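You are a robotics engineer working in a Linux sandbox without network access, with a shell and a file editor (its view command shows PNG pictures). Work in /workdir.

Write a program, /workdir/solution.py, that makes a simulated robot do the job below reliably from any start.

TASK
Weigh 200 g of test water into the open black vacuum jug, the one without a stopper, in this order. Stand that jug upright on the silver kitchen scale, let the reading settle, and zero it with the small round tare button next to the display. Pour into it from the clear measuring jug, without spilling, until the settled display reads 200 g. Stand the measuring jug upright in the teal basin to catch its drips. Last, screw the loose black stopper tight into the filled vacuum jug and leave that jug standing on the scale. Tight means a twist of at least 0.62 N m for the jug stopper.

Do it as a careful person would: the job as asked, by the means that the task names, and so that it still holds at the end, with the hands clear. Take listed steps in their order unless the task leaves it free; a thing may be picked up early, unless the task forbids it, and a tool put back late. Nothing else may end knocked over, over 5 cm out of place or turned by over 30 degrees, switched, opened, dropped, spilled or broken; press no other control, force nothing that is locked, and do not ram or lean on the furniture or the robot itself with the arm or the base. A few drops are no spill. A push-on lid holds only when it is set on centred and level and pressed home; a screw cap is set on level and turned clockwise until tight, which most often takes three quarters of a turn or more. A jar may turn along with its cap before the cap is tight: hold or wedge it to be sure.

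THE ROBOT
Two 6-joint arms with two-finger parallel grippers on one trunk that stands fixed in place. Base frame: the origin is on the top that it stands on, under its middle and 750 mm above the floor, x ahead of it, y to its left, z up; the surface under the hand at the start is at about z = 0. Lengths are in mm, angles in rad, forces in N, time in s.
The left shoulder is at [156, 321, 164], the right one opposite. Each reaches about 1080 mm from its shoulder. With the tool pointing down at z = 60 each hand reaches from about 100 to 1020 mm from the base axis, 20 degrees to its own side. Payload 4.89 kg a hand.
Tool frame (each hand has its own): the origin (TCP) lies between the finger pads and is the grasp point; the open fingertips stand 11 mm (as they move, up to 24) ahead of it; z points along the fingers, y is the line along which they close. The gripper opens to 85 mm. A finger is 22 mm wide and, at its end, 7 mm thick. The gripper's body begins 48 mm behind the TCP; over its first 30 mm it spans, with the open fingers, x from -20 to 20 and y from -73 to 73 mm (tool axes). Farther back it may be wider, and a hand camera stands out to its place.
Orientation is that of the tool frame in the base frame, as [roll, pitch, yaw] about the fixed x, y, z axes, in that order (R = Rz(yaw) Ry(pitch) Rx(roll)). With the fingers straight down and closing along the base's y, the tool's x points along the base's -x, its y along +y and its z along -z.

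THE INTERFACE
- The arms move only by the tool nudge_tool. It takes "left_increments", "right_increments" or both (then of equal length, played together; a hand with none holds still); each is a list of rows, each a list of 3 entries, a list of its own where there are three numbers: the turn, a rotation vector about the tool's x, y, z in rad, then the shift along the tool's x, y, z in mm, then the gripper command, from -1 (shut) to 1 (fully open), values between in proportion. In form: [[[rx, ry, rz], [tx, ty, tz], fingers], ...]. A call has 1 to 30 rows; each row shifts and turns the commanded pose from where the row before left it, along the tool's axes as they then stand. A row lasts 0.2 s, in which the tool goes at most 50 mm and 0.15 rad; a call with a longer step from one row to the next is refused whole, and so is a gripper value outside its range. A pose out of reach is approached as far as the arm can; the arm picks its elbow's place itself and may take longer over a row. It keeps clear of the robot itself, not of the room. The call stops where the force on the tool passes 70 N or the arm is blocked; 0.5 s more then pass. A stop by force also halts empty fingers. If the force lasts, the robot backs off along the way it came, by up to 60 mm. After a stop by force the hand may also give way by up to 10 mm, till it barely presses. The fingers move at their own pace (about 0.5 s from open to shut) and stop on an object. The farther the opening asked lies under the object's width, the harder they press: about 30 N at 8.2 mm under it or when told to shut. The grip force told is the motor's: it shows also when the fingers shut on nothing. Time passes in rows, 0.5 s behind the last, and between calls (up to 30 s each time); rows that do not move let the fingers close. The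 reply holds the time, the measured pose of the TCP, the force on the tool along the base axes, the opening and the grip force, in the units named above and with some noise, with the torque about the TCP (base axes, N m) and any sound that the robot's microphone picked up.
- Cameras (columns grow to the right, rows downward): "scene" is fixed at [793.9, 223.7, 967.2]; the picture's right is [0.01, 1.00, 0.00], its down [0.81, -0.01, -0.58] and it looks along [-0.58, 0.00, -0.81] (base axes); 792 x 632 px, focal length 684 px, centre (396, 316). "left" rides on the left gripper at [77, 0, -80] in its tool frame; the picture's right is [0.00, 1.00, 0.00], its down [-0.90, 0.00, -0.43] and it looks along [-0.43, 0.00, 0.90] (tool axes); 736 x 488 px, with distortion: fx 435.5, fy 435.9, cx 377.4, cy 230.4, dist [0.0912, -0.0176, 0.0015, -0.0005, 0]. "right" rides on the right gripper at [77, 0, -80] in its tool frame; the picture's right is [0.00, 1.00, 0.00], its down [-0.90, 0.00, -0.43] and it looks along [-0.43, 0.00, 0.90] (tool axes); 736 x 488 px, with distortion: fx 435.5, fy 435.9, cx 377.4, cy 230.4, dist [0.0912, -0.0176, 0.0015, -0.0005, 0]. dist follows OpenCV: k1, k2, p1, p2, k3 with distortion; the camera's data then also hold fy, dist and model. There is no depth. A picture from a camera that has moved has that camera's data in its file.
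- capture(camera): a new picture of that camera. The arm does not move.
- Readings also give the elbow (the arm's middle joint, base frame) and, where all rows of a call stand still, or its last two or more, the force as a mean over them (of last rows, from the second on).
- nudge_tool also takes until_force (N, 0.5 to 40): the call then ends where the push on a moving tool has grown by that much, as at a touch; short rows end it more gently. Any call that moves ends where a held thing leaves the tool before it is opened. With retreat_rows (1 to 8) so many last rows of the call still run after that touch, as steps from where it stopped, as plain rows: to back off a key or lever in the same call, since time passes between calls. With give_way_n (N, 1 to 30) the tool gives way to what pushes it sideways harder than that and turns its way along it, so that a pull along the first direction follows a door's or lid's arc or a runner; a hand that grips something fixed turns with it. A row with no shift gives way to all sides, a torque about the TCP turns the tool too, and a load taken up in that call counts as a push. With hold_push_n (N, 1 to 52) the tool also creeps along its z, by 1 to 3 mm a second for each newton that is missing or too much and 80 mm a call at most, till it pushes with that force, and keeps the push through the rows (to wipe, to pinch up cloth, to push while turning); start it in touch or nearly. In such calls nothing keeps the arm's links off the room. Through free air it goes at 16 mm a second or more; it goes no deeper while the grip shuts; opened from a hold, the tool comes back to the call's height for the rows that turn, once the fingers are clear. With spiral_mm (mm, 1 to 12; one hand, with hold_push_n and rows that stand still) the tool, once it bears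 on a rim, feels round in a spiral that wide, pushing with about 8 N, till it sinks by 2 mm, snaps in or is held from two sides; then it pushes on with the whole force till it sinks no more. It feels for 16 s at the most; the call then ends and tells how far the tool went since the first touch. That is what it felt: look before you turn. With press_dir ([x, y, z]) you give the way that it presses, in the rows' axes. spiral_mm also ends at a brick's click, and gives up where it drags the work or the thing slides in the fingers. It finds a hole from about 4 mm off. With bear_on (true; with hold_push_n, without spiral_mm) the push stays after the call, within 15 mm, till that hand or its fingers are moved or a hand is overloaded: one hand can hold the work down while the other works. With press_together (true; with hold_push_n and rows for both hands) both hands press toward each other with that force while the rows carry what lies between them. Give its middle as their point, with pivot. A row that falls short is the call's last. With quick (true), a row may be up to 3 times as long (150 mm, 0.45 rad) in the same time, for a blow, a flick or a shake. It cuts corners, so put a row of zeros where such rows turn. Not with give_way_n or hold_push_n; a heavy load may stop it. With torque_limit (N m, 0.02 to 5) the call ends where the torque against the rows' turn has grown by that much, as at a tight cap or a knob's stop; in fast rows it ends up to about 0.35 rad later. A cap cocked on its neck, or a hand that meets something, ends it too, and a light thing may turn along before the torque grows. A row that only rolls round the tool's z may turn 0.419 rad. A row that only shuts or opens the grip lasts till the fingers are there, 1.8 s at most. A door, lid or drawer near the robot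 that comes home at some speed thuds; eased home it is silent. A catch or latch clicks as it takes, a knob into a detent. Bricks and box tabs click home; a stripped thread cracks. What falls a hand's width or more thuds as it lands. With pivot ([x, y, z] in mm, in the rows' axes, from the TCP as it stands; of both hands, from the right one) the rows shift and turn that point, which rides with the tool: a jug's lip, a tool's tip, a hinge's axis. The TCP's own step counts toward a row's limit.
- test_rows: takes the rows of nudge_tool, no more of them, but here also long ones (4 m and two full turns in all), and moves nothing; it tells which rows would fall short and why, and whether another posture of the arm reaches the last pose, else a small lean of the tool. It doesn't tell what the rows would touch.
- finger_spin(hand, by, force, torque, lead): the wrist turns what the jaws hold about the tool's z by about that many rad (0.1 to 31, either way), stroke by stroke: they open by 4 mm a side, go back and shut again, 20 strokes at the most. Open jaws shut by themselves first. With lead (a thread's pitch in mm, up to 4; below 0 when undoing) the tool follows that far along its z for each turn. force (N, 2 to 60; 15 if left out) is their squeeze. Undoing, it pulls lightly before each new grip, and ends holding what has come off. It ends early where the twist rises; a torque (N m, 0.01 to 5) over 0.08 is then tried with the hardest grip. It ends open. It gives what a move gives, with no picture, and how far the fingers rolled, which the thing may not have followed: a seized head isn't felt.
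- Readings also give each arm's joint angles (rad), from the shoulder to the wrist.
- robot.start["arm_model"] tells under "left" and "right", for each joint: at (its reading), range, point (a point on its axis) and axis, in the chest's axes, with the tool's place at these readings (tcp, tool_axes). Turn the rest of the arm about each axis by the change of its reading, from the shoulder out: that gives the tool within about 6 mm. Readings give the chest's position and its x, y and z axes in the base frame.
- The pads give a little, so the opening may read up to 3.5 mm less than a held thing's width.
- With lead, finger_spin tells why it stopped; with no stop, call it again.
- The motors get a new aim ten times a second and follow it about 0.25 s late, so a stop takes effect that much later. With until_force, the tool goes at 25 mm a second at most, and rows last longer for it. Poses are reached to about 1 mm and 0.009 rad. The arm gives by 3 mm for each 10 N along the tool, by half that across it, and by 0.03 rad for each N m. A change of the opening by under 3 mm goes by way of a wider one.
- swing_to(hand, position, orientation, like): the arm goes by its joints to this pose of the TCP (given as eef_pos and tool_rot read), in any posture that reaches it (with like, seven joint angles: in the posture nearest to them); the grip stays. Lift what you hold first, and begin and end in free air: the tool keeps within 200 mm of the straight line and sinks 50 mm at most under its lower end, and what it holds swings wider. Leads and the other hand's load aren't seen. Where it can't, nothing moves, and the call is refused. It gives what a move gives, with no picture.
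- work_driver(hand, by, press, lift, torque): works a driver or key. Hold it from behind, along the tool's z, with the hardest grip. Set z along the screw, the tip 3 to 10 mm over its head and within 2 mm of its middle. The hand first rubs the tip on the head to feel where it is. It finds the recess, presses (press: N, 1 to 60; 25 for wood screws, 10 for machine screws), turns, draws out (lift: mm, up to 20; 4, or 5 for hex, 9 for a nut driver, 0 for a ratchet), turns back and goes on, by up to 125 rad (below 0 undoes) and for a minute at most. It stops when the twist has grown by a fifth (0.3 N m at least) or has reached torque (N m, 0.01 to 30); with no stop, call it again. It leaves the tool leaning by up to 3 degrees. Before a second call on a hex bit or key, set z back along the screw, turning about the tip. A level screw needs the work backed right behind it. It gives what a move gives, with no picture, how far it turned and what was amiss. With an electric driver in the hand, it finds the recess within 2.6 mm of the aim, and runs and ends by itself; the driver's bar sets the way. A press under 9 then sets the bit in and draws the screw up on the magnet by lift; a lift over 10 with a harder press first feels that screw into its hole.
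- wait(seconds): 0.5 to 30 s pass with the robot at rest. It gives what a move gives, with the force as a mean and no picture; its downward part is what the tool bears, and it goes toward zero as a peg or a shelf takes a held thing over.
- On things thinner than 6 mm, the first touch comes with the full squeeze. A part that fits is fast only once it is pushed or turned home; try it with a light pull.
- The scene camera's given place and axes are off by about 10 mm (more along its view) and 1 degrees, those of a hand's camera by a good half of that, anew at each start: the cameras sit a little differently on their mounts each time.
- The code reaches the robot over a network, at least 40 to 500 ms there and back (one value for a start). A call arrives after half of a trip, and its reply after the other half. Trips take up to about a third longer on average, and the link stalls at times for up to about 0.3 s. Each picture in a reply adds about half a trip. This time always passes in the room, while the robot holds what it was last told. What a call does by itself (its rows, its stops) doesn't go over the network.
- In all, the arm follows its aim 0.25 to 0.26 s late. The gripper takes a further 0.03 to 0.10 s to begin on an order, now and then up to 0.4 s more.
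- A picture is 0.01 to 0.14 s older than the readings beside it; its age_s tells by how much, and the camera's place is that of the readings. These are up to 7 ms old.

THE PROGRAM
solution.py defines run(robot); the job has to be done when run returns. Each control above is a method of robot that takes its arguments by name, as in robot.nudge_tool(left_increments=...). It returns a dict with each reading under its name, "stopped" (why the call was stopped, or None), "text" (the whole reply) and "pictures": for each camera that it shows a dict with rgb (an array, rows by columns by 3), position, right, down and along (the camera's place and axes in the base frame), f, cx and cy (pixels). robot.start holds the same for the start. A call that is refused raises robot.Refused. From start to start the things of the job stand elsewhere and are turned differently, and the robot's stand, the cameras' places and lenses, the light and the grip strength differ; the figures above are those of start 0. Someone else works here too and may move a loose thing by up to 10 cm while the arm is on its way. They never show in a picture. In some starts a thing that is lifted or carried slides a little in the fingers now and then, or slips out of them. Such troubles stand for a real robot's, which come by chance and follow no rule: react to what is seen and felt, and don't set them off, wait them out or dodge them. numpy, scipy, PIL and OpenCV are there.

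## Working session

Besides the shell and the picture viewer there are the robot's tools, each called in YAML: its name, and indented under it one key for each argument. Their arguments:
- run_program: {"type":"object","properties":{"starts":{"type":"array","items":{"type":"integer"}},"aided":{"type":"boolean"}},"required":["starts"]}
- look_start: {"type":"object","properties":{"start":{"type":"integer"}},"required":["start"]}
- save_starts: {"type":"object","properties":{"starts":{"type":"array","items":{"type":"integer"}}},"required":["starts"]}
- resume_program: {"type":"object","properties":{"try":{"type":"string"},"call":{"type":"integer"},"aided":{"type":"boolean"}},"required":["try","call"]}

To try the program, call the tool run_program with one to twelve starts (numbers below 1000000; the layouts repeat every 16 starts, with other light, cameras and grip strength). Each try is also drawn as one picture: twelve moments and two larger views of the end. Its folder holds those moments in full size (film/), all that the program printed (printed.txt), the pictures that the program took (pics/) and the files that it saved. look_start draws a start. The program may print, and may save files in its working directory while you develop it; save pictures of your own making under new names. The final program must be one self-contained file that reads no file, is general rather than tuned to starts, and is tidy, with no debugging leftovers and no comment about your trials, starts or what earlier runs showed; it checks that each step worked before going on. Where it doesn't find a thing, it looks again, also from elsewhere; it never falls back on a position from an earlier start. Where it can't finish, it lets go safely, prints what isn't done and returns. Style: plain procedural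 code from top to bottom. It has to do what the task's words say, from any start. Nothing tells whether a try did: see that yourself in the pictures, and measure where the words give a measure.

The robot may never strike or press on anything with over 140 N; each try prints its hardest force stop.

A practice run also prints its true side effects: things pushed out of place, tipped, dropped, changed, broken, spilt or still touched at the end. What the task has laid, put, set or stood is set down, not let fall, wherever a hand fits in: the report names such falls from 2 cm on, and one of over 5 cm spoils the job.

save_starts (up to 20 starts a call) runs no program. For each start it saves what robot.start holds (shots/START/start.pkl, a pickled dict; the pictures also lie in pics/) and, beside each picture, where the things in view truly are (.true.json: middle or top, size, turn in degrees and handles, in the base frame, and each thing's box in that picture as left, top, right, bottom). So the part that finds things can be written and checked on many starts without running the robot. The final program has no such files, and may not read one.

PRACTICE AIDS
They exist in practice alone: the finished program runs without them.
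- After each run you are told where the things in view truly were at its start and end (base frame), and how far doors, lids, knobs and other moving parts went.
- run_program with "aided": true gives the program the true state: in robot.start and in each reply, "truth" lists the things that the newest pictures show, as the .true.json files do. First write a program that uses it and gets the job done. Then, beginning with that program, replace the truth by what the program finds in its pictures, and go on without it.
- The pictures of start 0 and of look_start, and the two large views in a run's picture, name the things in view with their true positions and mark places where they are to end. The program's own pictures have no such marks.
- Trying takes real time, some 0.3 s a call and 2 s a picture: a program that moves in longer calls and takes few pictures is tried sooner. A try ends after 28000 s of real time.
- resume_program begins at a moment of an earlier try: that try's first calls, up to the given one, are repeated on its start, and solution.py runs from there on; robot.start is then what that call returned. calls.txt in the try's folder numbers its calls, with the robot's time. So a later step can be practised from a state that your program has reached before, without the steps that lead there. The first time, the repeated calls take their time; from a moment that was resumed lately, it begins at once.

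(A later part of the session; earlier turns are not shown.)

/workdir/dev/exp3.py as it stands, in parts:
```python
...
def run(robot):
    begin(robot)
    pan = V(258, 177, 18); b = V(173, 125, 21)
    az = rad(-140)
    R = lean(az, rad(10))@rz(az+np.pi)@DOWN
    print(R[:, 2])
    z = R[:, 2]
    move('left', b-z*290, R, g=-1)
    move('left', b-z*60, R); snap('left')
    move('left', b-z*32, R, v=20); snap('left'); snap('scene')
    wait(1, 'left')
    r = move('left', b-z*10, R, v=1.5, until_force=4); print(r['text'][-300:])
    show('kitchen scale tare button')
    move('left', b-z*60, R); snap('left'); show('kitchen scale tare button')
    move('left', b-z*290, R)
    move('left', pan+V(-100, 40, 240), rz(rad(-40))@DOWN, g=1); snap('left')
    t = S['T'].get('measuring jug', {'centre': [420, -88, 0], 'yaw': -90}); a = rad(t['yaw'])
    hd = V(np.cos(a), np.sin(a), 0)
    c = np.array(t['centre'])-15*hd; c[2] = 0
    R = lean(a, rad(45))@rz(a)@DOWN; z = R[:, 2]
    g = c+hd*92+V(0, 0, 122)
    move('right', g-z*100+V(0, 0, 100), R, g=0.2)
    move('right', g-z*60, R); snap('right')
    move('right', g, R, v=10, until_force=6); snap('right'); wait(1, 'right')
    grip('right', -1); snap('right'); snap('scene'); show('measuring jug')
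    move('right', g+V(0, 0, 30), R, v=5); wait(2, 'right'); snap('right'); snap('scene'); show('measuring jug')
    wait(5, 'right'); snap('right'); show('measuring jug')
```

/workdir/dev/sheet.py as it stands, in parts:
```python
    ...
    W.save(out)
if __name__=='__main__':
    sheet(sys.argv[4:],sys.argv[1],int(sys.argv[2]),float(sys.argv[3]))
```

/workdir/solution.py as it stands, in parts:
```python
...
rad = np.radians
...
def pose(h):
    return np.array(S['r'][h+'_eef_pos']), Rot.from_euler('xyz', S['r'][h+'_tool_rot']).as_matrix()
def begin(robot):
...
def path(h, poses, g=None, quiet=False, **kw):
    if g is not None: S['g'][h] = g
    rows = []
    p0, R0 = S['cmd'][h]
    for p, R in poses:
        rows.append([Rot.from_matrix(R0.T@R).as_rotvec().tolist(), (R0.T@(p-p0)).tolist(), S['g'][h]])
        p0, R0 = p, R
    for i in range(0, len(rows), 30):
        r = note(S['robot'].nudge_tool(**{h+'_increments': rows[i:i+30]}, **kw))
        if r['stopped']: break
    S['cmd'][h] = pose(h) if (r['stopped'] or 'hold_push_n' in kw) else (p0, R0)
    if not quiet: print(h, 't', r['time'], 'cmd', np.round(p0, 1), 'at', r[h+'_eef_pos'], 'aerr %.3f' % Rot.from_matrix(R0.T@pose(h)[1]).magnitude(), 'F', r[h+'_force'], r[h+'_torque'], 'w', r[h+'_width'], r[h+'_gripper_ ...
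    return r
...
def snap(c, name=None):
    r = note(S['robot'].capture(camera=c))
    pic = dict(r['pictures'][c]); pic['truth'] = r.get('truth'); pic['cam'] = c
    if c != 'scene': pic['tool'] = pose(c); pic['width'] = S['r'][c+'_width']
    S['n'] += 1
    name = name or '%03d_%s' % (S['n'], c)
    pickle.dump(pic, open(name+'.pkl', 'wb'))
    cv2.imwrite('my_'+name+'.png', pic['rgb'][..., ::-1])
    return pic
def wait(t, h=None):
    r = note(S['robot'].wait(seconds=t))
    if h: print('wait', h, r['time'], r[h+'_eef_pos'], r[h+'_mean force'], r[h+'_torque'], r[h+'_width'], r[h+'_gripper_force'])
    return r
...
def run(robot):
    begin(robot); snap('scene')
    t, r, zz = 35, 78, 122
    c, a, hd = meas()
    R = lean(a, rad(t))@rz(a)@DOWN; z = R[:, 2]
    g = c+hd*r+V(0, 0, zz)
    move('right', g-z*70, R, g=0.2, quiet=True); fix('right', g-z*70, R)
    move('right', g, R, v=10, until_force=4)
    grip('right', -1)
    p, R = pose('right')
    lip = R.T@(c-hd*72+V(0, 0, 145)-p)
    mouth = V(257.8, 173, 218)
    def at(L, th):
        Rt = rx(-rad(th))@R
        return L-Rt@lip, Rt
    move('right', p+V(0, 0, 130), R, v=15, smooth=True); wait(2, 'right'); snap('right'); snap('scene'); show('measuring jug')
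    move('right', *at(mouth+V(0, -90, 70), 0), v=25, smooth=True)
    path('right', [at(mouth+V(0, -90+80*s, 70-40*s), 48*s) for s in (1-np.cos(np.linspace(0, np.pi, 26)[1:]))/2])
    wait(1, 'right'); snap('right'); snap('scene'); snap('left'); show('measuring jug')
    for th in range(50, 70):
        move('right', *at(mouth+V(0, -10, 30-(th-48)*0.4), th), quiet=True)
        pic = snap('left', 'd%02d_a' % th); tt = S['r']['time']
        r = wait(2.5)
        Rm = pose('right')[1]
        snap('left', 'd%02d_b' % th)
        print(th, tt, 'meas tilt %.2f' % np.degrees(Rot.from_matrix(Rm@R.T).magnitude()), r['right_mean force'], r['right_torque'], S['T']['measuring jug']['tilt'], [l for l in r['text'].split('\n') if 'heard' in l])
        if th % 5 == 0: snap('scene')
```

```bash
cd /workdir
mkdir -p src && cat > src/a_motion.py <<'EOF'
"""Weigh 200 g of water into the open vacuum jug and screw its stopper in.

Lengths are in mm and angles in rad. The place of a thing is [x, y, z, heading]: the
middle of its foot, and the way that its handle points (the scale: away from its display).
A pose is a pair of a position and a rotation matrix.
"""
from types import SimpleNamespace

import cv2
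import numpy as np
from numpy import cos, pi, radians, sin
from scipy.optimize import least_squares, minimize
from scipy.spatial import cKDTree
from scipy.spatial.transform import Rotation

TARGET_GRAMS = 200
TIGHT_TORQUE = 0.62

UP = np.array([0.0, 0.0, 1.0])
OPEN, SHUT = 85.0, 0.0
JOINTS = [0, 1, 3, 4, 5, 6]
USUAL_POSTURE = np.array([0.0, -0.4, 0.0, 1.6, 1.2, pi / 2, 0.0])
REST = {"left": np.array([260.0, 300.0, 500.0]), "right": np.array([330.0, -330.0, 450.0])}

# Round things as (radius, height) outlines; handles as (radius, height) middle lines.
OUTLINE = {
    "jug": [(61, 0), (66, 20), (67.5, 50), (62, 100), (53, 150), (46, 170), (37, 189), (39, 195), (30, 200)],
    "measure": [(48, 0), (60, 145)],
    "basin": [(76, 0), (108, 56)],
    "stopper": [(27, 0), (35.5, 18), (20, 29), (1, 33)],
    "stack": [(58, 0), (60, 108), (30, 108), (1, 108)],
}
HANDLE = {
    "jug": [(38, 193), (55, 193), (70, 186), (85, 170), (97, 148), (101, 122), (97, 95), (88, 73), (70, 52)],
    "measure": [(59, 134), (80, 134), (90, 130), (95, 120), (95, 30)],
}
JUG_TOP, JUG_SPOUT = 200.0, 60.0
MEASURE_LIP = np.array([-72.0, 0.0, 145.0])
SCALE_TOP = 18.0
SCALE_EDGES = (-108.0, 72.0, 80.0)
TARE_BUTTON = np.array([-85.0, -52.0, 21.0])
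DISPLAY = np.array([-85.0, 0.0, 18.5])

# The hand as balls (x, y, z, radius) in the tool frame: fingers, knuckles, side box, camera, body.
HAND_BALLS = np.array([
    (0, 0, 5, 14), (0, 25, -30, 18), (0, -25, -30, 18), (0, 48, -62, 23), (0, -48, -62, 23), (0, 0, -70, 24),
    (-34, 0, -92, 21), (-34, 0, -108, 21), (82, 0, -98, 21), (55, 0, -113, 14),
    (0, 0, -130, 40), (0, 0, -165, 40), (0, 0, -200, 40)], float)

bot = SimpleNamespace()


class Unfinished(Exception):
    """A step could not be done."""


# ---------------------------------------------------------------- geometry

def heading(angle):
    return np.array([cos(angle), sin(angle), 0.0])


def turn(vector):
    return cv2.Rodrigues(np.asarray(vector, float))[0]


def turn_vector(matrix):
    return cv2.Rodrigues(matrix)[0].ravel()


def wrap(angle):
    return (angle + pi) % (2 * pi) - pi


def on_thing(place, points):
    """Points given in a thing's own frame, in the base frame."""
    return np.asarray(points, float) @ turn(UP * place[3]).T + place[:3]


def tool_axes(camera_side, lean=0.0, lean_to=0.0):
    """Fingers down, the camera towards one heading and the wrist leaning towards another."""
    return turn(heading(lean_to + pi / 2) * lean) @ turn(UP * camera_side) @ np.diag([1.0, -1.0, -1.0])


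def backed_off(pose, distance):
    return pose[0] - distance * pose[1][:, 2], pose[1]


def raised(pose, height):
    return pose[0] + height * UP, pose[1]


def along_line(corners, step):
    """Evenly spaced points on a line through the corners."""
    corners = np.asarray(corners, float)
    length = np.r_[0, np.cumsum(np.linalg.norm(np.diff(corners, axis=0), axis=1))]
    marks = np.linspace(0, length[-1], int(length[-1] / step) + 2)
    return np.stack([np.interp(marks, length, column) for column in corners.T], axis=1)


def ring(radius, height, step):
    angles = np.linspace(-pi, pi, int(2 * pi * radius / step) + 3, endpoint=False)
    return np.stack([radius * cos(angles), radius * sin(angles), np.full(len(angles), height)], axis=1)


def block(low, high, step=12):
    grid = np.meshgrid(*[np.linspace(a, b, int((b - a) / step) + 2) for a, b in zip(low, high)])
    return np.stack(grid, axis=-1).reshape(-1, 3)


def surface(name, step=12):
    """Points on a thing, in its own frame."""
    if name == "scale":
        back, front, side = SCALE_EDGES
        return block((back, -side, SCALE_TOP), (front, side, SCALE_TOP))
    parts = [ring(radius, height, step) for radius, height in along_line(OUTLINE[name], step)]
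    if name in HANDLE:
        line = along_line(HANDLE[name], step)
        parts += [np.stack([line[:, 0] + 5, np.full(len(line), side), line[:, 1] + 3], axis=1) for side in (-10, 10)]
        parts.append([(-JUG_SPOUT, 0, JUG_TOP)] if name == "jug" else [MEASURE_LIP])
    return np.vstack(parts)


def sweep(start, end, laps=0, speed=40.0, spin_speed=0.13):
    """Poses, one a row, that ease from start to end; laps adds whole turns about the vertical."""
    change = end[1] @ start[1].T
    quaternion = Rotation.from_matrix(change).as_quat()
    spin = wrap(2 * np.arctan2(quaternion[2], quaternion[3]))
    tilt = turn_vector(turn(-spin * UP) @ change)
    spin -= laps * np.copysign(2 * pi, spin)
    effort = max(np.linalg.norm(end[0] - start[0]) / speed, np.hypot(spin, np.linalg.norm(tilt)) / spin_speed)
    shares = (1 - cos(np.linspace(0, pi, int(1.6 * effort) + 2)[1:])) / 2
    return [(start[0] + s * (end[0] - start[0]), turn(spin * s * UP) @ turn(tilt * s) @ start[1]) for s in shares]


def route(stations, laps=0, **pace):
    """Sweeps through the stations; the laps go to the leg that turns most."""
    legs = list(zip(stations, stations[1:]))
    main = np.argmax([np.linalg.norm(a[1] - b[1]) for a, b in legs])
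    return [pose for k, (a, b) in enumerate(legs) for pose in sweep(a, b, laps * (k == main), **pace)]


# ---------------------------------------------------------------- reach and clearance

def skeleton(hand, angles):
    """Points on the joints' axes, these axes and the tool's pose, for given joint angles."""
    model = bot.arms[hand]
    rotation, shift = bot.chest
    points, axes = [], []
    for joint in JOINTS:
        points.append(rotation @ model["point"][joint] + shift)
        axes.append(rotation @ model["axis"][joint])
        step = turn(axes[-1] * (angles[joint] - model["at"][joint]))
        rotation, shift = step @ rotation, step @ (shift - points[-1]) + points[-1]
    return np.array(points), np.array(axes), (rotation @ model["tcp"] + shift, rotation @ model["tool_axes"].T)


def posture(hand, pose, angles):
    """The joint angles near the given ones that reach the pose, or None."""
    angles = np.array(angles, float)
    for _ in range(30):
        points, axes, (position, rotation) = skeleton(hand, angles)
        error = np.r_[(pose[0] - position) / 300, turn_vector(pose[1] @ rotation.T)]
        if np.abs(error).max() < 0.004:
            low, high = bot.arms[hand]["range"][JOINTS].T
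            free = np.all((angles[JOINTS] > low + 0.1) & (angles[JOINTS] < high - 0.1))
            return angles if free and angles[3] > 0.3 and sin(angles[5]) > 0.25 else None
        jacobian = np.c_[np.cross(axes, position - points) / 300, axes].T
        step = np.linalg.solve(jacobian.T @ jacobian + 1e-4 * np.eye(6), jacobian.T @ error)
        angles[JOINTS] += step / max(1.0, np.abs(step).max() / 0.4)
    return None


def arm_balls(hand, angles):
    """The arm's links as balls (x, y, z, radius); the last eight are the wrist."""
    base, shoulder, elbow, forearm_end, wrist, flange = skeleton(hand, angles)[0]
    out = shoulder - base
    links = [(base + 0.4 * out, base + 1.05 * out, 62, 3), (shoulder, elbow + out, 56, 8), (elbow + out, elbow, 60, 3),
             (elbow, forearm_end, 46, 8), (forearm_end - 0.15 * out, wrist, 42, 5), (wrist, flange + 0.1 * (flange - wrist), 42, 3)]
    return np.vstack([np.c_[np.linspace(a, b, count), np.full(count, radius)] for a, b, radius, count in links])


def hand_balls(pose, load=None):
    """The hand, and the points of its load, as balls in the base frame."""
    balls = HAND_BALLS if load is None else np.vstack([HAND_BALLS, np.c_[load, np.zeros(len(load))]])
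    return np.c_[balls[:, :3] @ pose[1].T + pose[0], balls[:, 3]]


def gap(balls, others):
    apart = np.linalg.norm(balls[:, None, :3] - others[None, :, :3], axis=2)
    return (apart - balls[:, 3:] - others[:, 3]).min()


def obstacles(ignore=()):
    """The robot's mast and feet and the things found so far, as a tree of points."""
    parts = [block((-80, -25, 95), (72, 25, 112))]
    parts += [ring(45 if z < 95 else 15, z, 12) for z in range(0, 900, 15)]
    for model in bot.arms.values():
        foot = (bot.chest[0] @ model["point"][0] + bot.chest[1]) * (1, 1, 0)
        parts += [ring(75, z, 15) + foot for z in range(0, 60, 15)]
    parts += [on_thing(place, surface(name)) for name, place in bot.places.items() if name not in ignore]
    return cKDTree(np.vstack(parts))


def clearance(hand, poses, room, load=None, angles=None, other=None):
    """The least gap that hand, arm and load leave along the poses; far below zero if out of reach."""
    angles = joint_angles(hand) if angles is None else angles
    if other is None:
        idle = "right" if hand == "left" else "left"
        other = np.vstack([arm_balls(idle, joint_angles(idle)), hand_balls(bot.aim[idle])])
    least = np.inf
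    for pose in poses:
        angles = posture(hand, pose, angles)
        if angles is None:
            return -1000.0
        arm = arm_balls(hand, angles)
        balls = np.vstack([arm, hand_balls(pose, load)])
        wrist = arm[-8:]
        # Tall equipment stands along the far left of the bench: the wrist keeps out of that corner.
        corner = np.linalg.norm(np.maximum((wrist[:, :3] - (370, 415, 410)) * (-1, -1, 1), 0), axis=1) - wrist[:, 3]
        least = min(least, (room.query(balls[:, :3], distance_upper_bound=150)[0] - balls[:, 3]).min(),
                    gap(balls, other) - 15, corner.min())
    return least


def roomiest(options, rate, enough=15.0):
    """The first option that leaves enough room, or else the one that leaves most."""
    best, most = None, -4.0
    for option in options:
        room = rate(option)
        if room >= enough:
            return option
        if room > most + 0.5:
            best, most = option, room
    if best is None:
        raise Unfinished("there is no room for the hand")
    return best


# ---------------------------------------------------------------- moving

def reading(hand, name):
    return np.array(bot.reply[f"{hand}_{name}"], float)


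def joint_angles(hand):
    return reading(hand, "joint angles")


def measured(hand):
    return reading(hand, "eef_pos"), Rotation.from_euler("xyz", reading(hand, "tool_rot")).as_matrix()


def wait(seconds):
    bot.reply = bot.robot.wait(seconds=seconds)


def weight(hand):
    """What the hand bears, in N."""
    wait(1.5)
    return -reading(hand, "mean force")[2]


def follow(hand, poses, **options):
    """Play the poses, one a row. Tells why the arm stopped early, or None."""
    for first in range(0, len(poses), 30):
        start = last = bot.aim[hand]
        rows = []
        for pose in poses[first:first + 30]:
            rows.append([turn_vector(last[1].T @ pose[1]).tolist(), (last[1].T @ (pose[0] - last[0])).tolist(),
                         2 * bot.opening[hand] / OPEN - 1])
            last = pose
        bot.reply = bot.robot.nudge_tool(**{f"{hand}_increments": rows}, **options)
        bot.aim[hand] = last
        if bot.reply["stopped"] or "hold_push_n" in options:
            straight = np.allclose(start[1], last[1], atol=1e-4) and "hold_push_n" not in options
            bot.aim[hand] = (measured(hand)[0], last[1]) if straight else measured(hand)
        if bot.reply["stopped"]:
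            return bot.reply["stopped"]
    return None


def go(hand, poses):
    """Play poses that lie in free air."""
    why = follow(hand, poses)
    if why:
        raise Unfinished(f"the {hand} arm was stopped on its way ({why})")


def move(hand, pose, **pace):
    go(hand, sweep(bot.aim[hand], pose, **pace))


def feel(hand, pose, force, step=4.0):
    """Go straight towards the pose until the push has grown by force. Tells whether it touched."""
    start = bot.aim[hand][0]
    count = int(np.linalg.norm(pose[0] - start) / step) + 1
    return bool(follow(hand, [(p, pose[1]) for p in np.linspace(start, pose[0], count + 1)[1:]], until_force=force))


def trim(hand, pose, tolerance=0.8):
    """Correct the small error with which a pose has been reached."""
    for _ in range(3):
        position, rotation = bot.aim[hand] = measured(hand)
        if np.linalg.norm(position - pose[0]) < tolerance and np.linalg.norm(turn_vector(rotation.T @ pose[1])) < 0.008:
            break
        move(hand, pose)
    bot.aim[hand] = pose


def set_fingers(hand, opening):
    """Open or shut the fingers, and tell the width at which they stand."""
    bot.opening[hand] = opening
    follow(hand, [bot.aim[hand]] * 2)
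    return float(reading(hand, "width"))


def travel(hand, pose, load=None, ignore=(), **pace):
    """Go to a pose by a way that keeps clear of everything known: straight, or up, across and down."""
    start, room = bot.aim[hand], obstacles(ignore)
    ways = [[start, pose]]
    for height in (280, 360, 440, 520):
        if height > min(start[0][2], pose[0][2]):
            ways.append([start] + [raised(end, max(0, height - end[0][2])) for end in (start, pose)] + [pose])
    middle = (start[0] + pose[0]) / 2
    ways += [[start, (np.array([x, middle[1], max(middle[2], 430)]), start[1]), pose] for x in (260, 380)]
    options = (route(way, laps, **pace) for way in ways for laps in (0, 1))
    go(hand, roomiest(options, lambda poses: clearance(hand, poses, room, load)))


def rest(hand):
    travel(hand, (REST[hand], tool_axes(pi)))


def get_ready(hand):
    """Bring the arm from its start, high over the bench, to its resting pose in the usual posture."""
    goal = (REST[hand], tool_axes(pi))
    start = bot.aim[hand]
    high = raised(start, max(0, goal[0][2] + 20 - start[0][2]))
    poses = route([start, high, (np.array([goal[0][0], high[0][1], high[0][2]]), high[1]), goal])
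    usual, angles = posture(hand, goal, USUAL_POSTURE), joint_angles(hand)
    for pose in poses:
        angles = None if angles is None else posture(hand, pose, angles)
    if angles is not None and np.abs(angles - usual).max() < 0.1:
        go(hand, poses)
        return
    angles = joint_angles(hand)
    for between in np.linspace(angles, usual, int(np.abs(usual - angles).max() / 0.5) + 2)[1:]:
        position, rotation = skeleton(hand, between)[2]
        bot.reply = bot.robot.swing_to(hand=hand, position=position.tolist(), like=between.tolist(),
                                       orientation=Rotation.from_matrix(rotation).as_euler("xyz").tolist())
        if bot.reply["stopped"]:
            raise Unfinished(f"the {hand} arm could not swing into its working posture")
    bot.aim[hand] = measured(hand)
    trim(hand, goal)


def connect(robot):
    start = bot.reply = robot.start
    bot.robot = robot
    bot.arms = {hand: {key: np.array(value, float) for key, value in model.items()}
                for hand, model in start["arm_model"].items()}
    bot.chest = np.array(start["chest axes"], float).T, np.array(start["chest position"], float)
    bot.aim = {hand: measured(hand) for hand in REST}
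    bot.opening = {hand: OPEN for hand in REST}
    bot.places = {}
    bot.mount = {}
    for hand in REST:
        (position, rotation), picture = bot.aim[hand], start["pictures"][hand]
        axes = np.stack([picture[key] for key in ("right", "down", "along")], axis=1)
        bot.mount[hand] = rotation.T @ (picture["position"] - position), Rotation.from_matrix(rotation.T @ axes).as_matrix()


EOF
cat > src/b_vision.py <<'EOF'
# ---------------------------------------------------------------- cameras

def look(hand):
    """A new picture of a hand's camera, with the pose of the tool."""
    picture = bot.robot.capture(camera=hand)["pictures"][hand]
    lens = np.array([[picture["f"], 0, picture["cx"]], [0, picture.get("fy", picture["f"]), picture["cy"]], [0, 0, 1]])
    return SimpleNamespace(rgb=np.ascontiguousarray(picture["rgb"]), hand=hand, tool=measured(hand), lens=lens,
                           distortion=np.array(picture.get("dist", np.zeros(5)), float), width=float(reading(hand, "width")))


def viewpoint(hand, target, distance, towards, pitch):
    """The tool's pose at which its camera looks at the target along a heading, pitched down."""
    along = heading(towards) * cos(pitch) - UP * sin(pitch)
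    right = heading(towards + pi / 2)
    offset, axes = bot.mount[hand]
    rotation = np.stack([right, np.cross(along, right), along], axis=1) @ axes.T
    return np.asarray(target, float) - distance * along - rotation @ offset, rotation


EOF
cat > src/c_job.py <<'EOF'
# ---------------------------------------------------------------- the job

SURVEY = {  # target on the bench, heading and pitch of the view in degrees
    "left": [((265, 290), 0, 80), ((490, 260), 0, 70), ((280, 350), 90, 70), ((280, 90), -90, 70)],
    "right": [((265, -150), 0, 80), ((490, -180), 0, 70), ((330, -130), 90, 70), ((330, -250), -90, 70)],
}


def survey():
    """Look the bench over with both hands, calibrate their cameras on it and find the things."""
    shots = []
    for hand in REST:
        get_ready(hand)
    for hand in ("right", "left"):
        own = []
        for target, towards, pitch in SURVEY[hand]:
            travel(hand, viewpoint(hand, (*target, 0), 560, radians(towards), radians(pitch)))
            own.append(look(hand))
        rest(hand)
        calibrate(hand, own)
        shots += own
    find_all(shots)


def inspect(hand, name, views, distance, height):
    """Fix a thing's place from close by, looking at it along some of the given headings."""
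    shots, room = [], obstacles()
    for towards, pitch in views:
        pose = viewpoint(hand, bot.places[name][:3] + height * UP, distance, radians(towards), radians(pitch))
        try:
            travel(hand, pose)
        except Unfinished:
            continue
        shots.append(look(hand))
    return locate(name, shots)


def jug_grasps(jug):
    """Poses that take the vacuum jug by its collar, the fingers clear of spout and handle."""
    collar = jug[:3] + (JUG_TOP + 0.5) * UP
    sides = sorted((jug[3], jug[3] + pi), key=cos)
    yield from ((collar, tool_axes(side)) for side in sides)
    for lean in radians([12, 20]):
        for lean_to in sorted((side + skew for side in sides for skew in radians([0, -35, 35])), key=cos):
            yield from ((collar, tool_axes(side, lean, lean_to)) for side in (lean_to, lean_to + pi))


def jug_ways(grasp, jug, goal):
    """Ways that carry the vacuum jug low over the bench to just above its goal."""
    spin = turn(UP * (goal[3] - jug[3]))
    end = (goal[:3] * (1, 1, 0) + (grasp[0][2] - jug[2]) * UP, spin @ grasp[1])
    across = np.cross(UP, end[0] - grasp[0]) / max(np.linalg.norm(end[0] - grasp[0]), 1.0)
    for lift in (SCALE_TOP + 12, 75):
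        first, last = (grasp[0] + (lift - jug[2]) * UP, grasp[1]), raised(end, lift)
        for laps in (0, 1):
            yield route([first, last], laps, speed=25)
            for aside in (0, 60, -60, 110, -110):
                middle = (first[0] + last[0]) / 2 + aside * across
                yield route([first, (middle, first[1]), last], laps, speed=25)
                yield route([first, (middle, last[1]), last], laps, speed=25)


def in_tool(pose, points):
    return (points - pose[0]) @ pose[1]


def usual_posture(hand, pose):
    """The joint angles at a pose, the last one within half a turn of zero."""
    side = np.arctan2(pose[1][1, 0], pose[1][0, 0])
    angles = USUAL_POSTURE
    for between in sweep((REST[hand], tool_axes(pi)), (pose[0], turn(UP * (pi - side)) @ pose[1]), speed=200, spin_speed=0.5):
        angles = posture(hand, between, angles)
        if angles is None:
            return None
    angles[6] = wrap(angles[6] + (side - pi) * (1 if hand == "left" else -1))
    return posture(hand, pose, angles)


def room_at(hand, poses, room, load=None, other=None):
    """The clearance along poses that the hand has yet to travel to."""
    angles = usual_posture(hand, poses[0])
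    return -1000.0 if angles is None else clearance(hand, poses, room, load, angles, other)


def jug_goal():
    return np.r_[on_thing(bot.places["scale"], (6, 4, SCALE_TOP)), radians(55)]


def stand_jug_on_scale():
    hand = "left"
    inspect(hand, "scale", [(0, 75), (60, 70)], 340, 0)
    inspect(hand, "jug", [(0, 70), (70, 70), (-60, 70)], 230, 195)
    jug, goal = bot.places["jug"], jug_goal()
    room, carry_room = obstacles(["jug"]), obstacles(["jug", "scale"])
    points = on_thing(jug, surface("jug", 20))
    own_room = cKDTree(points[points[:, 2] < jug[2] + 185])

    def rate(plan):
        grasp, way = plan
        reach = sweep(raised(grasp, 50), grasp)
        return min(room_at(hand, reach, room), room_at(hand, reach, own_room) + 5,
                   room_at(hand, way[::2], carry_room, in_tool(grasp, points)))

    grasp, way = roomiest(((grasp, way) for grasp in jug_grasps(jug) for way in jug_ways(grasp, jug, goal)), rate)
    travel(hand, raised(grasp, 45))
    trim(hand, raised(grasp, 45))
    locate("jug", [look(hand)])
    print("touch", feel(hand, grasp, 8, 8))
    print("width", set_fingers(hand, SHUT))
    move(hand, way[0], speed=12)
    print("weight", weight(hand))
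    go(hand, way)
    look(hand)
    print("weight", weight(hand))
    end = bot.aim[hand]
    trim(hand, end)
    print("touch", feel(hand, raised(end, -80), 7, 2.5), measured(hand)[0])
    set_fingers(hand, OPEN)
    move(hand, raised(bot.aim[hand], 60))
    bot.places["jug"] = goal
    locate("jug", [look(hand)])


def display_view(other=None):
    """A pose from which the left camera sees the display past the jug."""
    scale, room = bot.places["scale"], obstacles()
    target = on_thing(scale, DISPLAY)
    options = [viewpoint("left", target, distance, scale[3] + radians(towards), radians(pitch))
               for distance in (330, 380, 440) for towards, pitch in
               [(-60, 65), (-75, 60), (-45, 68), (-85, 55), (-30, 72), (-60, 75), (0, 75), (-90, 75)]]
    return roomiest(options, lambda pose: room_at("left", [pose], room, other=other))


def press_tare():
    hand = "left"
    button, jug = on_thing(bot.places["scale"], TARE_BUTTON), bot.places["jug"]
    away = np.arctan2(button[1] - jug[1], button[0] - jug[0])
    room = obstacles(["scale"])
    options = [backed_off((button, tool_axes(away + radians(skew), radians(lean), away + radians(to))), 23)
               for lean in (10, 13) for to in (0, 25, -25) for skew in (0, 15, -15, 30, -30)]
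    press = roomiest(options, lambda pose: room_at(hand, sweep(backed_off(pose, 230), pose), room), 12)
    set_fingers(hand, SHUT)
    travel(hand, backed_off(press, 230))
    move(hand, backed_off(press, 40))
    trim(hand, backed_off(press, 40))
    locate("scale", [look(hand)])
    move(hand, backed_off(press, 8), speed=20)
    trim(hand, backed_off(press, 8))
    wait(1)
    print("touch", feel(hand, backed_off(press, -8), 5, 1.5), measured(hand)[0] - press[0], "click" in bot.reply["text"])
    move(hand, backed_off(press, 40))
    wait(1.5)
    look(hand)
    move(hand, backed_off(press, 230))
    set_fingers(hand, OPEN)


def measure_grasp(measure):
    """The pads on the handle's top bar and the fingertips against the wall, which keeps the jug from sagging."""
    return on_thing(measure, (77, 0, 122)), tool_axes(measure[3] + pi, radians(35), measure[3])


def pouring_pose(held, towards, tilt, offset=(0.0, 0.0)):
    """The tool's pose for a tilt of the measuring jug; the lip comes over the mouth before water can flow."""
    back = np.interp(tilt, radians([0, 25, 45]), [100, 55, 0])
    above = np.interp(tilt, radians([0, 45, 52, 60, 70]), [75, 42, 30, 22, 16])
    lip = bot.places["jug"][:3] + (JUG_TOP + above) * UP + heading(towards) * (offset[0] - back) + heading(towards + pi / 2) * offset[1]
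    rotation = turn(heading(towards + pi / 2) * tilt) @ turn(UP * (towards + pi)) @ held[1].T
    return lip - rotation @ (held[0] + held[1] @ MEASURE_LIP), rotation


def held_as(pose, place):
    """A thing's frame within the tool's frame."""
    return in_tool(pose, place[:3]), pose[1].T @ turn(UP * place[3])


def pour():
    hand = "right"
    measure = bot.places["measure"]
    held = held_as(measure_grasp(measure), measure)
    load = surface("measure", 20) @ held[1].T + held[0]
    room = obstacles(["measure"])
    nowhere = np.array([[0, 0, 5000, 1.0]])
    tilts = radians(np.r_[0:76:5])
    towards = roomiest(radians([90, 105, 75, 120, 60]),
                       lambda a: room_at(hand, [pouring_pose(held, a, t) for t in tilts], room, load, nowhere), 8)
    poses = [pouring_pose(held, towards, t) for t in tilts]
    swept = np.vstack([np.vstack([arm_balls(hand, usual_posture(hand, p)), hand_balls(p, load)]) for p in poses[::3]])
    rest("left")
    inspect(hand, "jug", [(90, 65), (150, 65)], 240, 195)
    back = np.degrees(measure[3]) + 180
    inspect(hand, "measure", [(back - 80, 55), (back + 80, 55), (back, 65)], 340, 80)
    travel("left", display_view(swept))
    look("left")
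    measure = bot.places["measure"]
    grasp = measure_grasp(measure)
    set_fingers(hand, 55)
    travel(hand, backed_off(grasp, 75))
    trim(hand, backed_off(grasp, 75))
    locate("measure", [look(hand)])
    print("touch", feel(hand, backed_off(grasp, 12), 5, 8))
    trim(hand, backed_off(grasp, 12))
    look(hand)
    set_fingers(hand, 30)
    pushed = (grasp[0] - 3 * heading(measure[3]), grasp[1])
    move(hand, pushed, speed=4)
    print("width", set_fingers(hand, SHUT), measured(hand)[0] - grasp[0])
    look(hand)
    move(hand, raised(pushed, 20), speed=5)
    print("weight", weight(hand), reading(hand, "torque"))
    held = check_hold([look(hand)], held)
    move(hand, raised(pushed, 130), speed=20)
    look(hand)
    travel(hand, poses[0], load, ["measure"], speed=22, spin_speed=0.08)
    trim(hand, poses[0])
    look(hand)
    offset = bot.offset
    go(hand, [pouring_pose(held, towards, t, offset) for t in radians(47) * (1 - cos(np.linspace(0, pi, 30)[1:])) / 2])
    trim(hand, pouring_pose(held, towards, radians(47), offset))
    held = check_hold([look(hand), look("left")], held)
    for tilt in (53, 56, 59, 62, 64, 66):
        move(hand, pouring_pose(held, towards, radians(tilt), offset), spin_speed=0.008)
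        wait(1)
        look("left")
    look(hand)
    move(hand, pouring_pose(held, towards, radians(47), offset), spin_speed=0.05)
    wait(2)
    look("left")
    go(hand, [pouring_pose(held, towards, t, offset) for t in radians(47) * (1 + cos(np.linspace(0, pi, 30)[1:])) / 2])
    return held


def stand_measure_in_basin(held):
    hand = "right"
    load = surface("measure", 20) @ held[1].T + held[0]
    room = obstacles(["measure", "basin"])

    def standing(angle):
        rotation = turn(UP * angle) @ held[1].T
        return bot.places["basin"][:3] + 4 * UP - 16 * heading(angle) - rotation @ held[0], rotation

    angle = roomiest(radians([-90, -70, -110, -50, -130, -30]),
                     lambda a: room_at(hand, sweep(raised(standing(a), 80), standing(a)), room, load))
    goal = standing(angle)
    travel(hand, raised(goal, 80), load, ["measure"], speed=22, spin_speed=0.08)
    locate("basin", [look(hand)])
    trim(hand, raised(goal, 80))
    move(hand, raised(goal, 15), speed=15)
    print("touch", feel(hand, raised(goal, -10), 4, 2), measured(hand)[0] - goal[0], reading(hand, "force"))
    set_fingers(hand, 55)
    move(hand, backed_off(bot.aim[hand], 75))
    bot.places["measure"] = np.r_[bot.places["basin"][:3] + 4 * UP - 16 * heading(angle), angle]
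    locate("measure", [look(hand)])
    set_fingers(hand, OPEN)


def hold_jug():
    hand = "left"
    jug = bot.places["jug"]
    room = obstacles(["jug"])
    options = [(on_thing(jug, (86, 0, 171)), tool_axes(jug[3], radians(lean), jug[3])) for lean in (55, 48, 62)]
    grasp = roomiest(options, lambda pose: room_at(hand, sweep(backed_off(pose, 70), pose), room))
    set_fingers(hand, 60)
    travel(hand, backed_off(grasp, 70))
    trim(hand, backed_off(grasp, 70))
    locate("jug", [look(hand)])
    print("touch", feel(hand, grasp, 5, 8))
    trim(hand, grasp)
    print("width", set_fingers(hand, SHUT), reading(hand, "force"))


def screw_stopper():
    hand = "right"
    hold_jug()
    inspect(hand, "jug", [(150, 65), (90, 65)], 210, 195)
    inspect(hand, "stopper", [(90, 65), (0, 65)], 330, 20)
    stopper = bot.places["stopper"]
    room = obstacles(["stopper"])
    options = [(stopper[:3] + 31.5 * UP, tool_axes(radians(side))) for side in (-150, 180, -120, 150, -90, -60, -30, 120, 0, 30, 60)]
    grasp = roomiest(options, lambda pose: room_at(hand, sweep(raised(pose, 200), pose), room), 20)
    travel(hand, raised(grasp, 200))
    move(hand, raised(grasp, 50))
    trim(hand, raised(grasp, 50))
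    locate("stopper", [look(hand)])
    print("touch", feel(hand, grasp, 6, 8))
    trim(hand, grasp, 0.5)
    look(hand)
    print("width", set_fingers(hand, SHUT), measured(hand)[0] - grasp[0])
    move(hand, raised(grasp, 20), speed=10)
    look(hand)
    del bot.places["stopper"]
    move(hand, raised(grasp, 260))
    top = bot.places["jug"][:3] + (JUG_TOP + 31.5) * UP
    side = pi + usual_posture(hand, (top, tool_axes(pi)))[6] + 2.8
    seat = (top, tool_axes(side))
    travel(hand, raised(seat, 50))
    look(hand)
    move(hand, raised(seat, 6), speed=15)
    trim(hand, raised(seat, 6), 0.5)
    look(hand)
    print("touch", feel(hand, raised(seat, -20), 6, 1.5), measured(hand)[0] - top, reading(hand, "force"), reading(hand, "torque"))
    look(hand)
    for stroke in range(3):
        for part in range(4):
            position, rotation = bot.aim[hand]
            why = follow(hand, [(position, rotation @ turn(UP * 0.1 * k)) for k in range(1, 15)], hold_push_n=10, torque_limit=0.75)
            print("turn", joint_angles(hand)[6], measured(hand)[0] - top, reading(hand, "force"), reading(hand, "torque"),
                  reading("left", "force"), why, [line for line in bot.reply["text"].split("\n") if "heard" in line])
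            if why:
                break
        look(hand)
        set_fingers(hand, OPEN)
        if why:
            break
        here = bot.aim[hand][0]
        go(hand, [(here, turn(UP * a) @ bot.aim[hand][1]) for a in np.linspace(0, 5.6, 44)[1:]])
        print("width", set_fingers(hand, SHUT))
    move(hand, raised(bot.aim[hand], 70))
    look(hand)
    set_fingers("left", 60)
    move("left", backed_off(bot.aim["left"], 70))
    look("left")


def run(robot):
    connect(robot)
    survey()
    stand_jug_on_scale()
    press_tare()
    held = pour()
    stand_measure_in_basin(held)
    screw_stopper()
EOF
cat > dev/hook_truth.py <<'EOF'


# ======== DEV HOOK (truth) ========
import sys, os, pickle, re, traceback
sys.stdout = open("log.txt", "w", buffering=1)
np.set_printoptions(precision=2, suppress=True, linewidth=200)
TRUE = {}
START = int(re.findall(r'start(\d+)', os.getcwd())[0])
def true_place(name):
    key = {'jug': 'vacuum jug', 'measure': 'measuring jug', 'basin': 'plastic basin', 'stopper': 'jug stopper', 'scale': 'kitchen scale tare button', 'stack': 'jug base'}[name]
    t = TRUE.get(key)
    if t is None: return None
    c = np.array(t['centre'], float); a = radians(t.get('yaw', 0)); z = t.get('foot_top_z', [0])[0]
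    if name == 'jug': return np.r_[(c+19*heading(a))[:2], z, wrap(a+pi)]
    if name == 'measure': return np.r_[(c-15*heading(a))[:2], z, a]
    if name == 'scale': return np.r_[c[0]+85, c[1]+52, 0, 0]
    return np.r_[c[:2], z if name == 'stopper' else 0, 0]
class Spy:
    def __init__(s, robot): s.r = robot; s.start = robot.start; s.Refused = robot.Refused; s.note(robot.start); s.n = 0
    def note(s, r):
        for t in r.get('truth', []): TRUE[t['name']] = t
        s.last = r.get('truth', [])
        return r
    def __getattr__(s, k):
        def f(**kw):
            s.n += 1
            r = s.note(getattr(s.r, k)(**kw))
            if r.get('stopped') and 'as much as was asked' not in r['stopped']: print('   STOP call', s.n, r['stopped'][:300])
            h = [l for l in r.get('text', '').split('\n') if l.startswith('heard')]
            if h: print('   call', s.n, h)
            return r
        return f
_look = look
def look(hand):
    shot = _look(hand)
    f = sys._getframe(1); who = f.f_code.co_name
    if who == 'inspect': who += '_'+f.f_locals['name']
    name = 's%03d_%s_%s' % (bot.robot.n, hand[0], who)
    d = dict(vars(shot)); d['truth'] = dict(TRUE); d['seen'] = [t['name'] for t in bot.robot.last]; d['places'] = {n: true_place(n) for n in ('jug', 'measure', 'basin', 'stopper', 'scale', 'stack')}
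    d['mount'] = bot.mount[hand]; d['rgb'] = cv2.imencode('.png', shot.rgb)[1]
    pickle.dump(d, open(name+'.pkl', 'wb'))
    return shot
def calibrate(hand, shots): pass
def find_all(shots):
    for n in ('jug', 'measure', 'basin', 'stopper', 'scale', 'stack'):
        bot.places[n] = true_place(n); print('found', n, bot.places[n])
def locate(name, shots):
    p = true_place(name); print('call', bot.robot.n, 'locate', name, len(shots), p, p-bot.places[name]); bot.places[name] = p; return p
def check_hold(shots, held):
    t = TRUE['measuring jug']; p, R = measured('right')
    print('hold: true', t['centre'], t['yaw'], t['tilt'], 'model', p+R@(held[0]+held[1]@[15, 0, 72.5]), np.degrees(np.arccos(min(1, (R@held[1])[2, 2]))))
    return held
_roomiest = roomiest
def roomiest(options, rate, enough=15.0):
    seen = []
    def r(o):
        seen.append(rate(o)); return seen[-1]
    try: return _roomiest(options, r, enough)
    finally:
        who = sys._getframe(1).f_code.co_name
        if who != 'travel' or max(seen) < enough: print('   room', who, sys._getframe(2).f_code.co_name, len(seen), '%.0f' % max(seen))
_run = run
def run(robot):
    bot.offset = OFFSETS.get(START, (0, 0)); print('offset', bot.offset)
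    try: _run(Spy(robot))
    except Exception: traceback.print_exc(file=sys.stdout)
    print('end time', bot.reply['time'])
OFFSETS = {}
EOF
cat > dev/build.sh <<'EOF'
#!/bin/bash
cd /workdir; cat src/a_motion.py src/b_vision.py src/c_job.py "$@" > solution.py; python3 -c "import ast;ast.parse(open('solution.py').read())"
EOF
chmod +x dev/build.sh; dev/build.sh dev/hook_truth.py
cat > dev/fake.py <<'EOF'
# offline kinematic stand-in: perfect motion, no physics; checks planning on all layouts
import sys, pickle, json, os, time, io, numpy as np
from scipy.spatial.transform import Rotation as Rot
def load(s):
    os.makedirs(f'/tmp/fake_start{s}',exist_ok=True); os.chdir(f'/tmp/fake_start{s}')
    G={}; out=sys.stdout
    exec(open('/workdir/solution.py').read(),G)
    return G,out
class Fake:
    Refused=RuntimeError
    def __init__(s,G,k,jit=None):
        s.G=G; d=pickle.load(open(f'/workdir/shots/{k}/start.pkl','rb')); s.start=d; s.r=dict(d); s.r['pictures']={}
        T={}
        for c in ['scene','left','right']:
            for t in json.load(open(f'/workdir/shots/{k}/pics/000_{c}.true.json'))['things']: T[t['name']]=t
        b=np.array(T['kitchen scale tare button']['centre'])+[67,52,0]
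        T['jug stopper']=dict(name='jug stopper',centre=b+[10,-160,0],foot_top_z=[0,33])
        T['jug base']=dict(name='jug base',centre=b+[0,-300,0])
        T['plastic basin']=dict(name='plastic basin',centre=T['basin']['top'])
        s.T=T; d['truth']=list(T.values()); s.pose={h:(np.array(d[h+'_eef_pos']),Rot.from_euler('xyz',d[h+'_tool_rot']).as_matrix()) for h in('left','right')}
    def rep(s):
        for h,(p,R) in s.pose.items():
            s.r[h+'_eef_pos']=p.tolist(); s.r[h+'_tool_rot']=Rot.from_matrix(R).as_euler('xyz').tolist(); s.r[h+'_mean force']=[0,0,0]
        s.r['truth']=[]; return dict(s.r)
    def nudge_tool(s,**kw):
        for h in s.pose:
            for rv,t,g in kw.get(h+'_increments',[]):
                assert np.linalg.norm(t)<=50 and np.linalg.norm(rv)<=0.15,(rv,t)
                p,R=s.pose[h]; p=p+R@t; R=R@Rot.from_rotvec(rv).as_matrix()
                if 'until_force' in kw and p[2]<218.5<s.pose[h][0][2] and g<0 and h=='left' and abs(R[2,2])>.9: break
                s.pose[h]=(p,R)
                q=s.G['posture'](h,(p,R),s.r[h+'_joint angles'])
                if q is None: print('UNREACH',h,p,s.r[h+'_joint angles'])
                else: s.r[h+'_joint angles']=q.tolist()
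        return s.rep()
    def swing_to(s,hand,position,orientation,like):
        s.pose[hand]=(np.array(position),Rot.from_euler('xyz',orientation).as_matrix()); s.r[hand+'_joint angles']=like; print('swing',np.round(position)); return s.rep()
    def wait(s,seconds): return s.rep()
    def capture(s,camera): return {'pictures':s.start['pictures']}
if __name__=='__main__':
    for k in map(int,sys.argv[1:]):
        G,out=load(k); t=time.time()
        seen=set()
        def locate(name,shots): print('inspect',name,len(shots)) if len(shots)!=1 else 0
        G['locate']=locate; G['look']=lambda h:None
        G['run'](Fake(G,k)); sys.stdout=out
        L=[l.strip() for l in open('log.txt') if not l.startswith(('touch','width','weight','found','turn','hold','offset','end'))]
        print('==',k,'%.0fs'%(time.time()-t),' | '.join(L).replace('room ',''))
EOF
python3 dev/fake.py 0 7 8 2>&1 | cut -c1-1800
```

```text
== 0 7s inspect scale 2 | travel inspect 14 14 | travel inspect 12 15 | inspect jug 3 | stand_jug_on_scale run 89 22 | press_tare run 1 14 | pour run 1 19 | travel inspect 12 10 | inspect jug 2 | travel inspect 12 15 | inspect measure 3 | display_view pour 1 24 | stand_measure_in_basin run 1 58 | hold_jug screw_stopper 3 -1000 | Traceback (most recent call last): | File "<string>", line 789, in run | File "<string>", line 724, in run | File "<string>", line 666, in screw_stopper | File "<string>", line 654, in hold_jug | File "<string>", line 782, in roomiest | File "<string>", line 236, in roomiest | Unfinished: there is no for the hand
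== 7 9s inspect scale 2 | inspect jug 3 | stand_jug_on_scale run 182 17 | press_tare run 1 13 | travel press_tare 14 13 | pour run 1 19 | inspect jug 2 | inspect measure 3 | display_view pour 1 26 | travel pour 14 12 | stand_measure_in_basin run 1 59 | hold_jug screw_stopper 3 -20 | Traceback (most recent call last): | File "<string>", line 789, in run | File "<string>", line 724, in run | File "<string>", line 666, in screw_stopper | File "<string>", line 654, in hold_jug | File "<string>", line 782, in roomiest | File "<string>", line 236, in roomiest | Unfinished: there is no for the hand
== 8 5s swing [ 59. 840. 516.] | swing [-113.  638.  578.] | swing [-98. 405. 594.] | swing [ 64. 272. 566.] | swing [260. 300. 500.] | inspect scale 2 | inspect jug 3 | stand_jug_on_scale run 1 25 | press_tare run 30 2 | travel press_tare 14 2 | pour run 2 20 | travel rest 14 4 | inspect jug 2 | inspect measure 3 | display_view pour 1 26 | travel pour 14 -2 | travel pour 14 3 | stand_measure_in_basin run 1 59 | hold_jug screw_stopper 2 26 | inspect jug 2 | inspect stopper 2 | screw_stopper run 1 22
```

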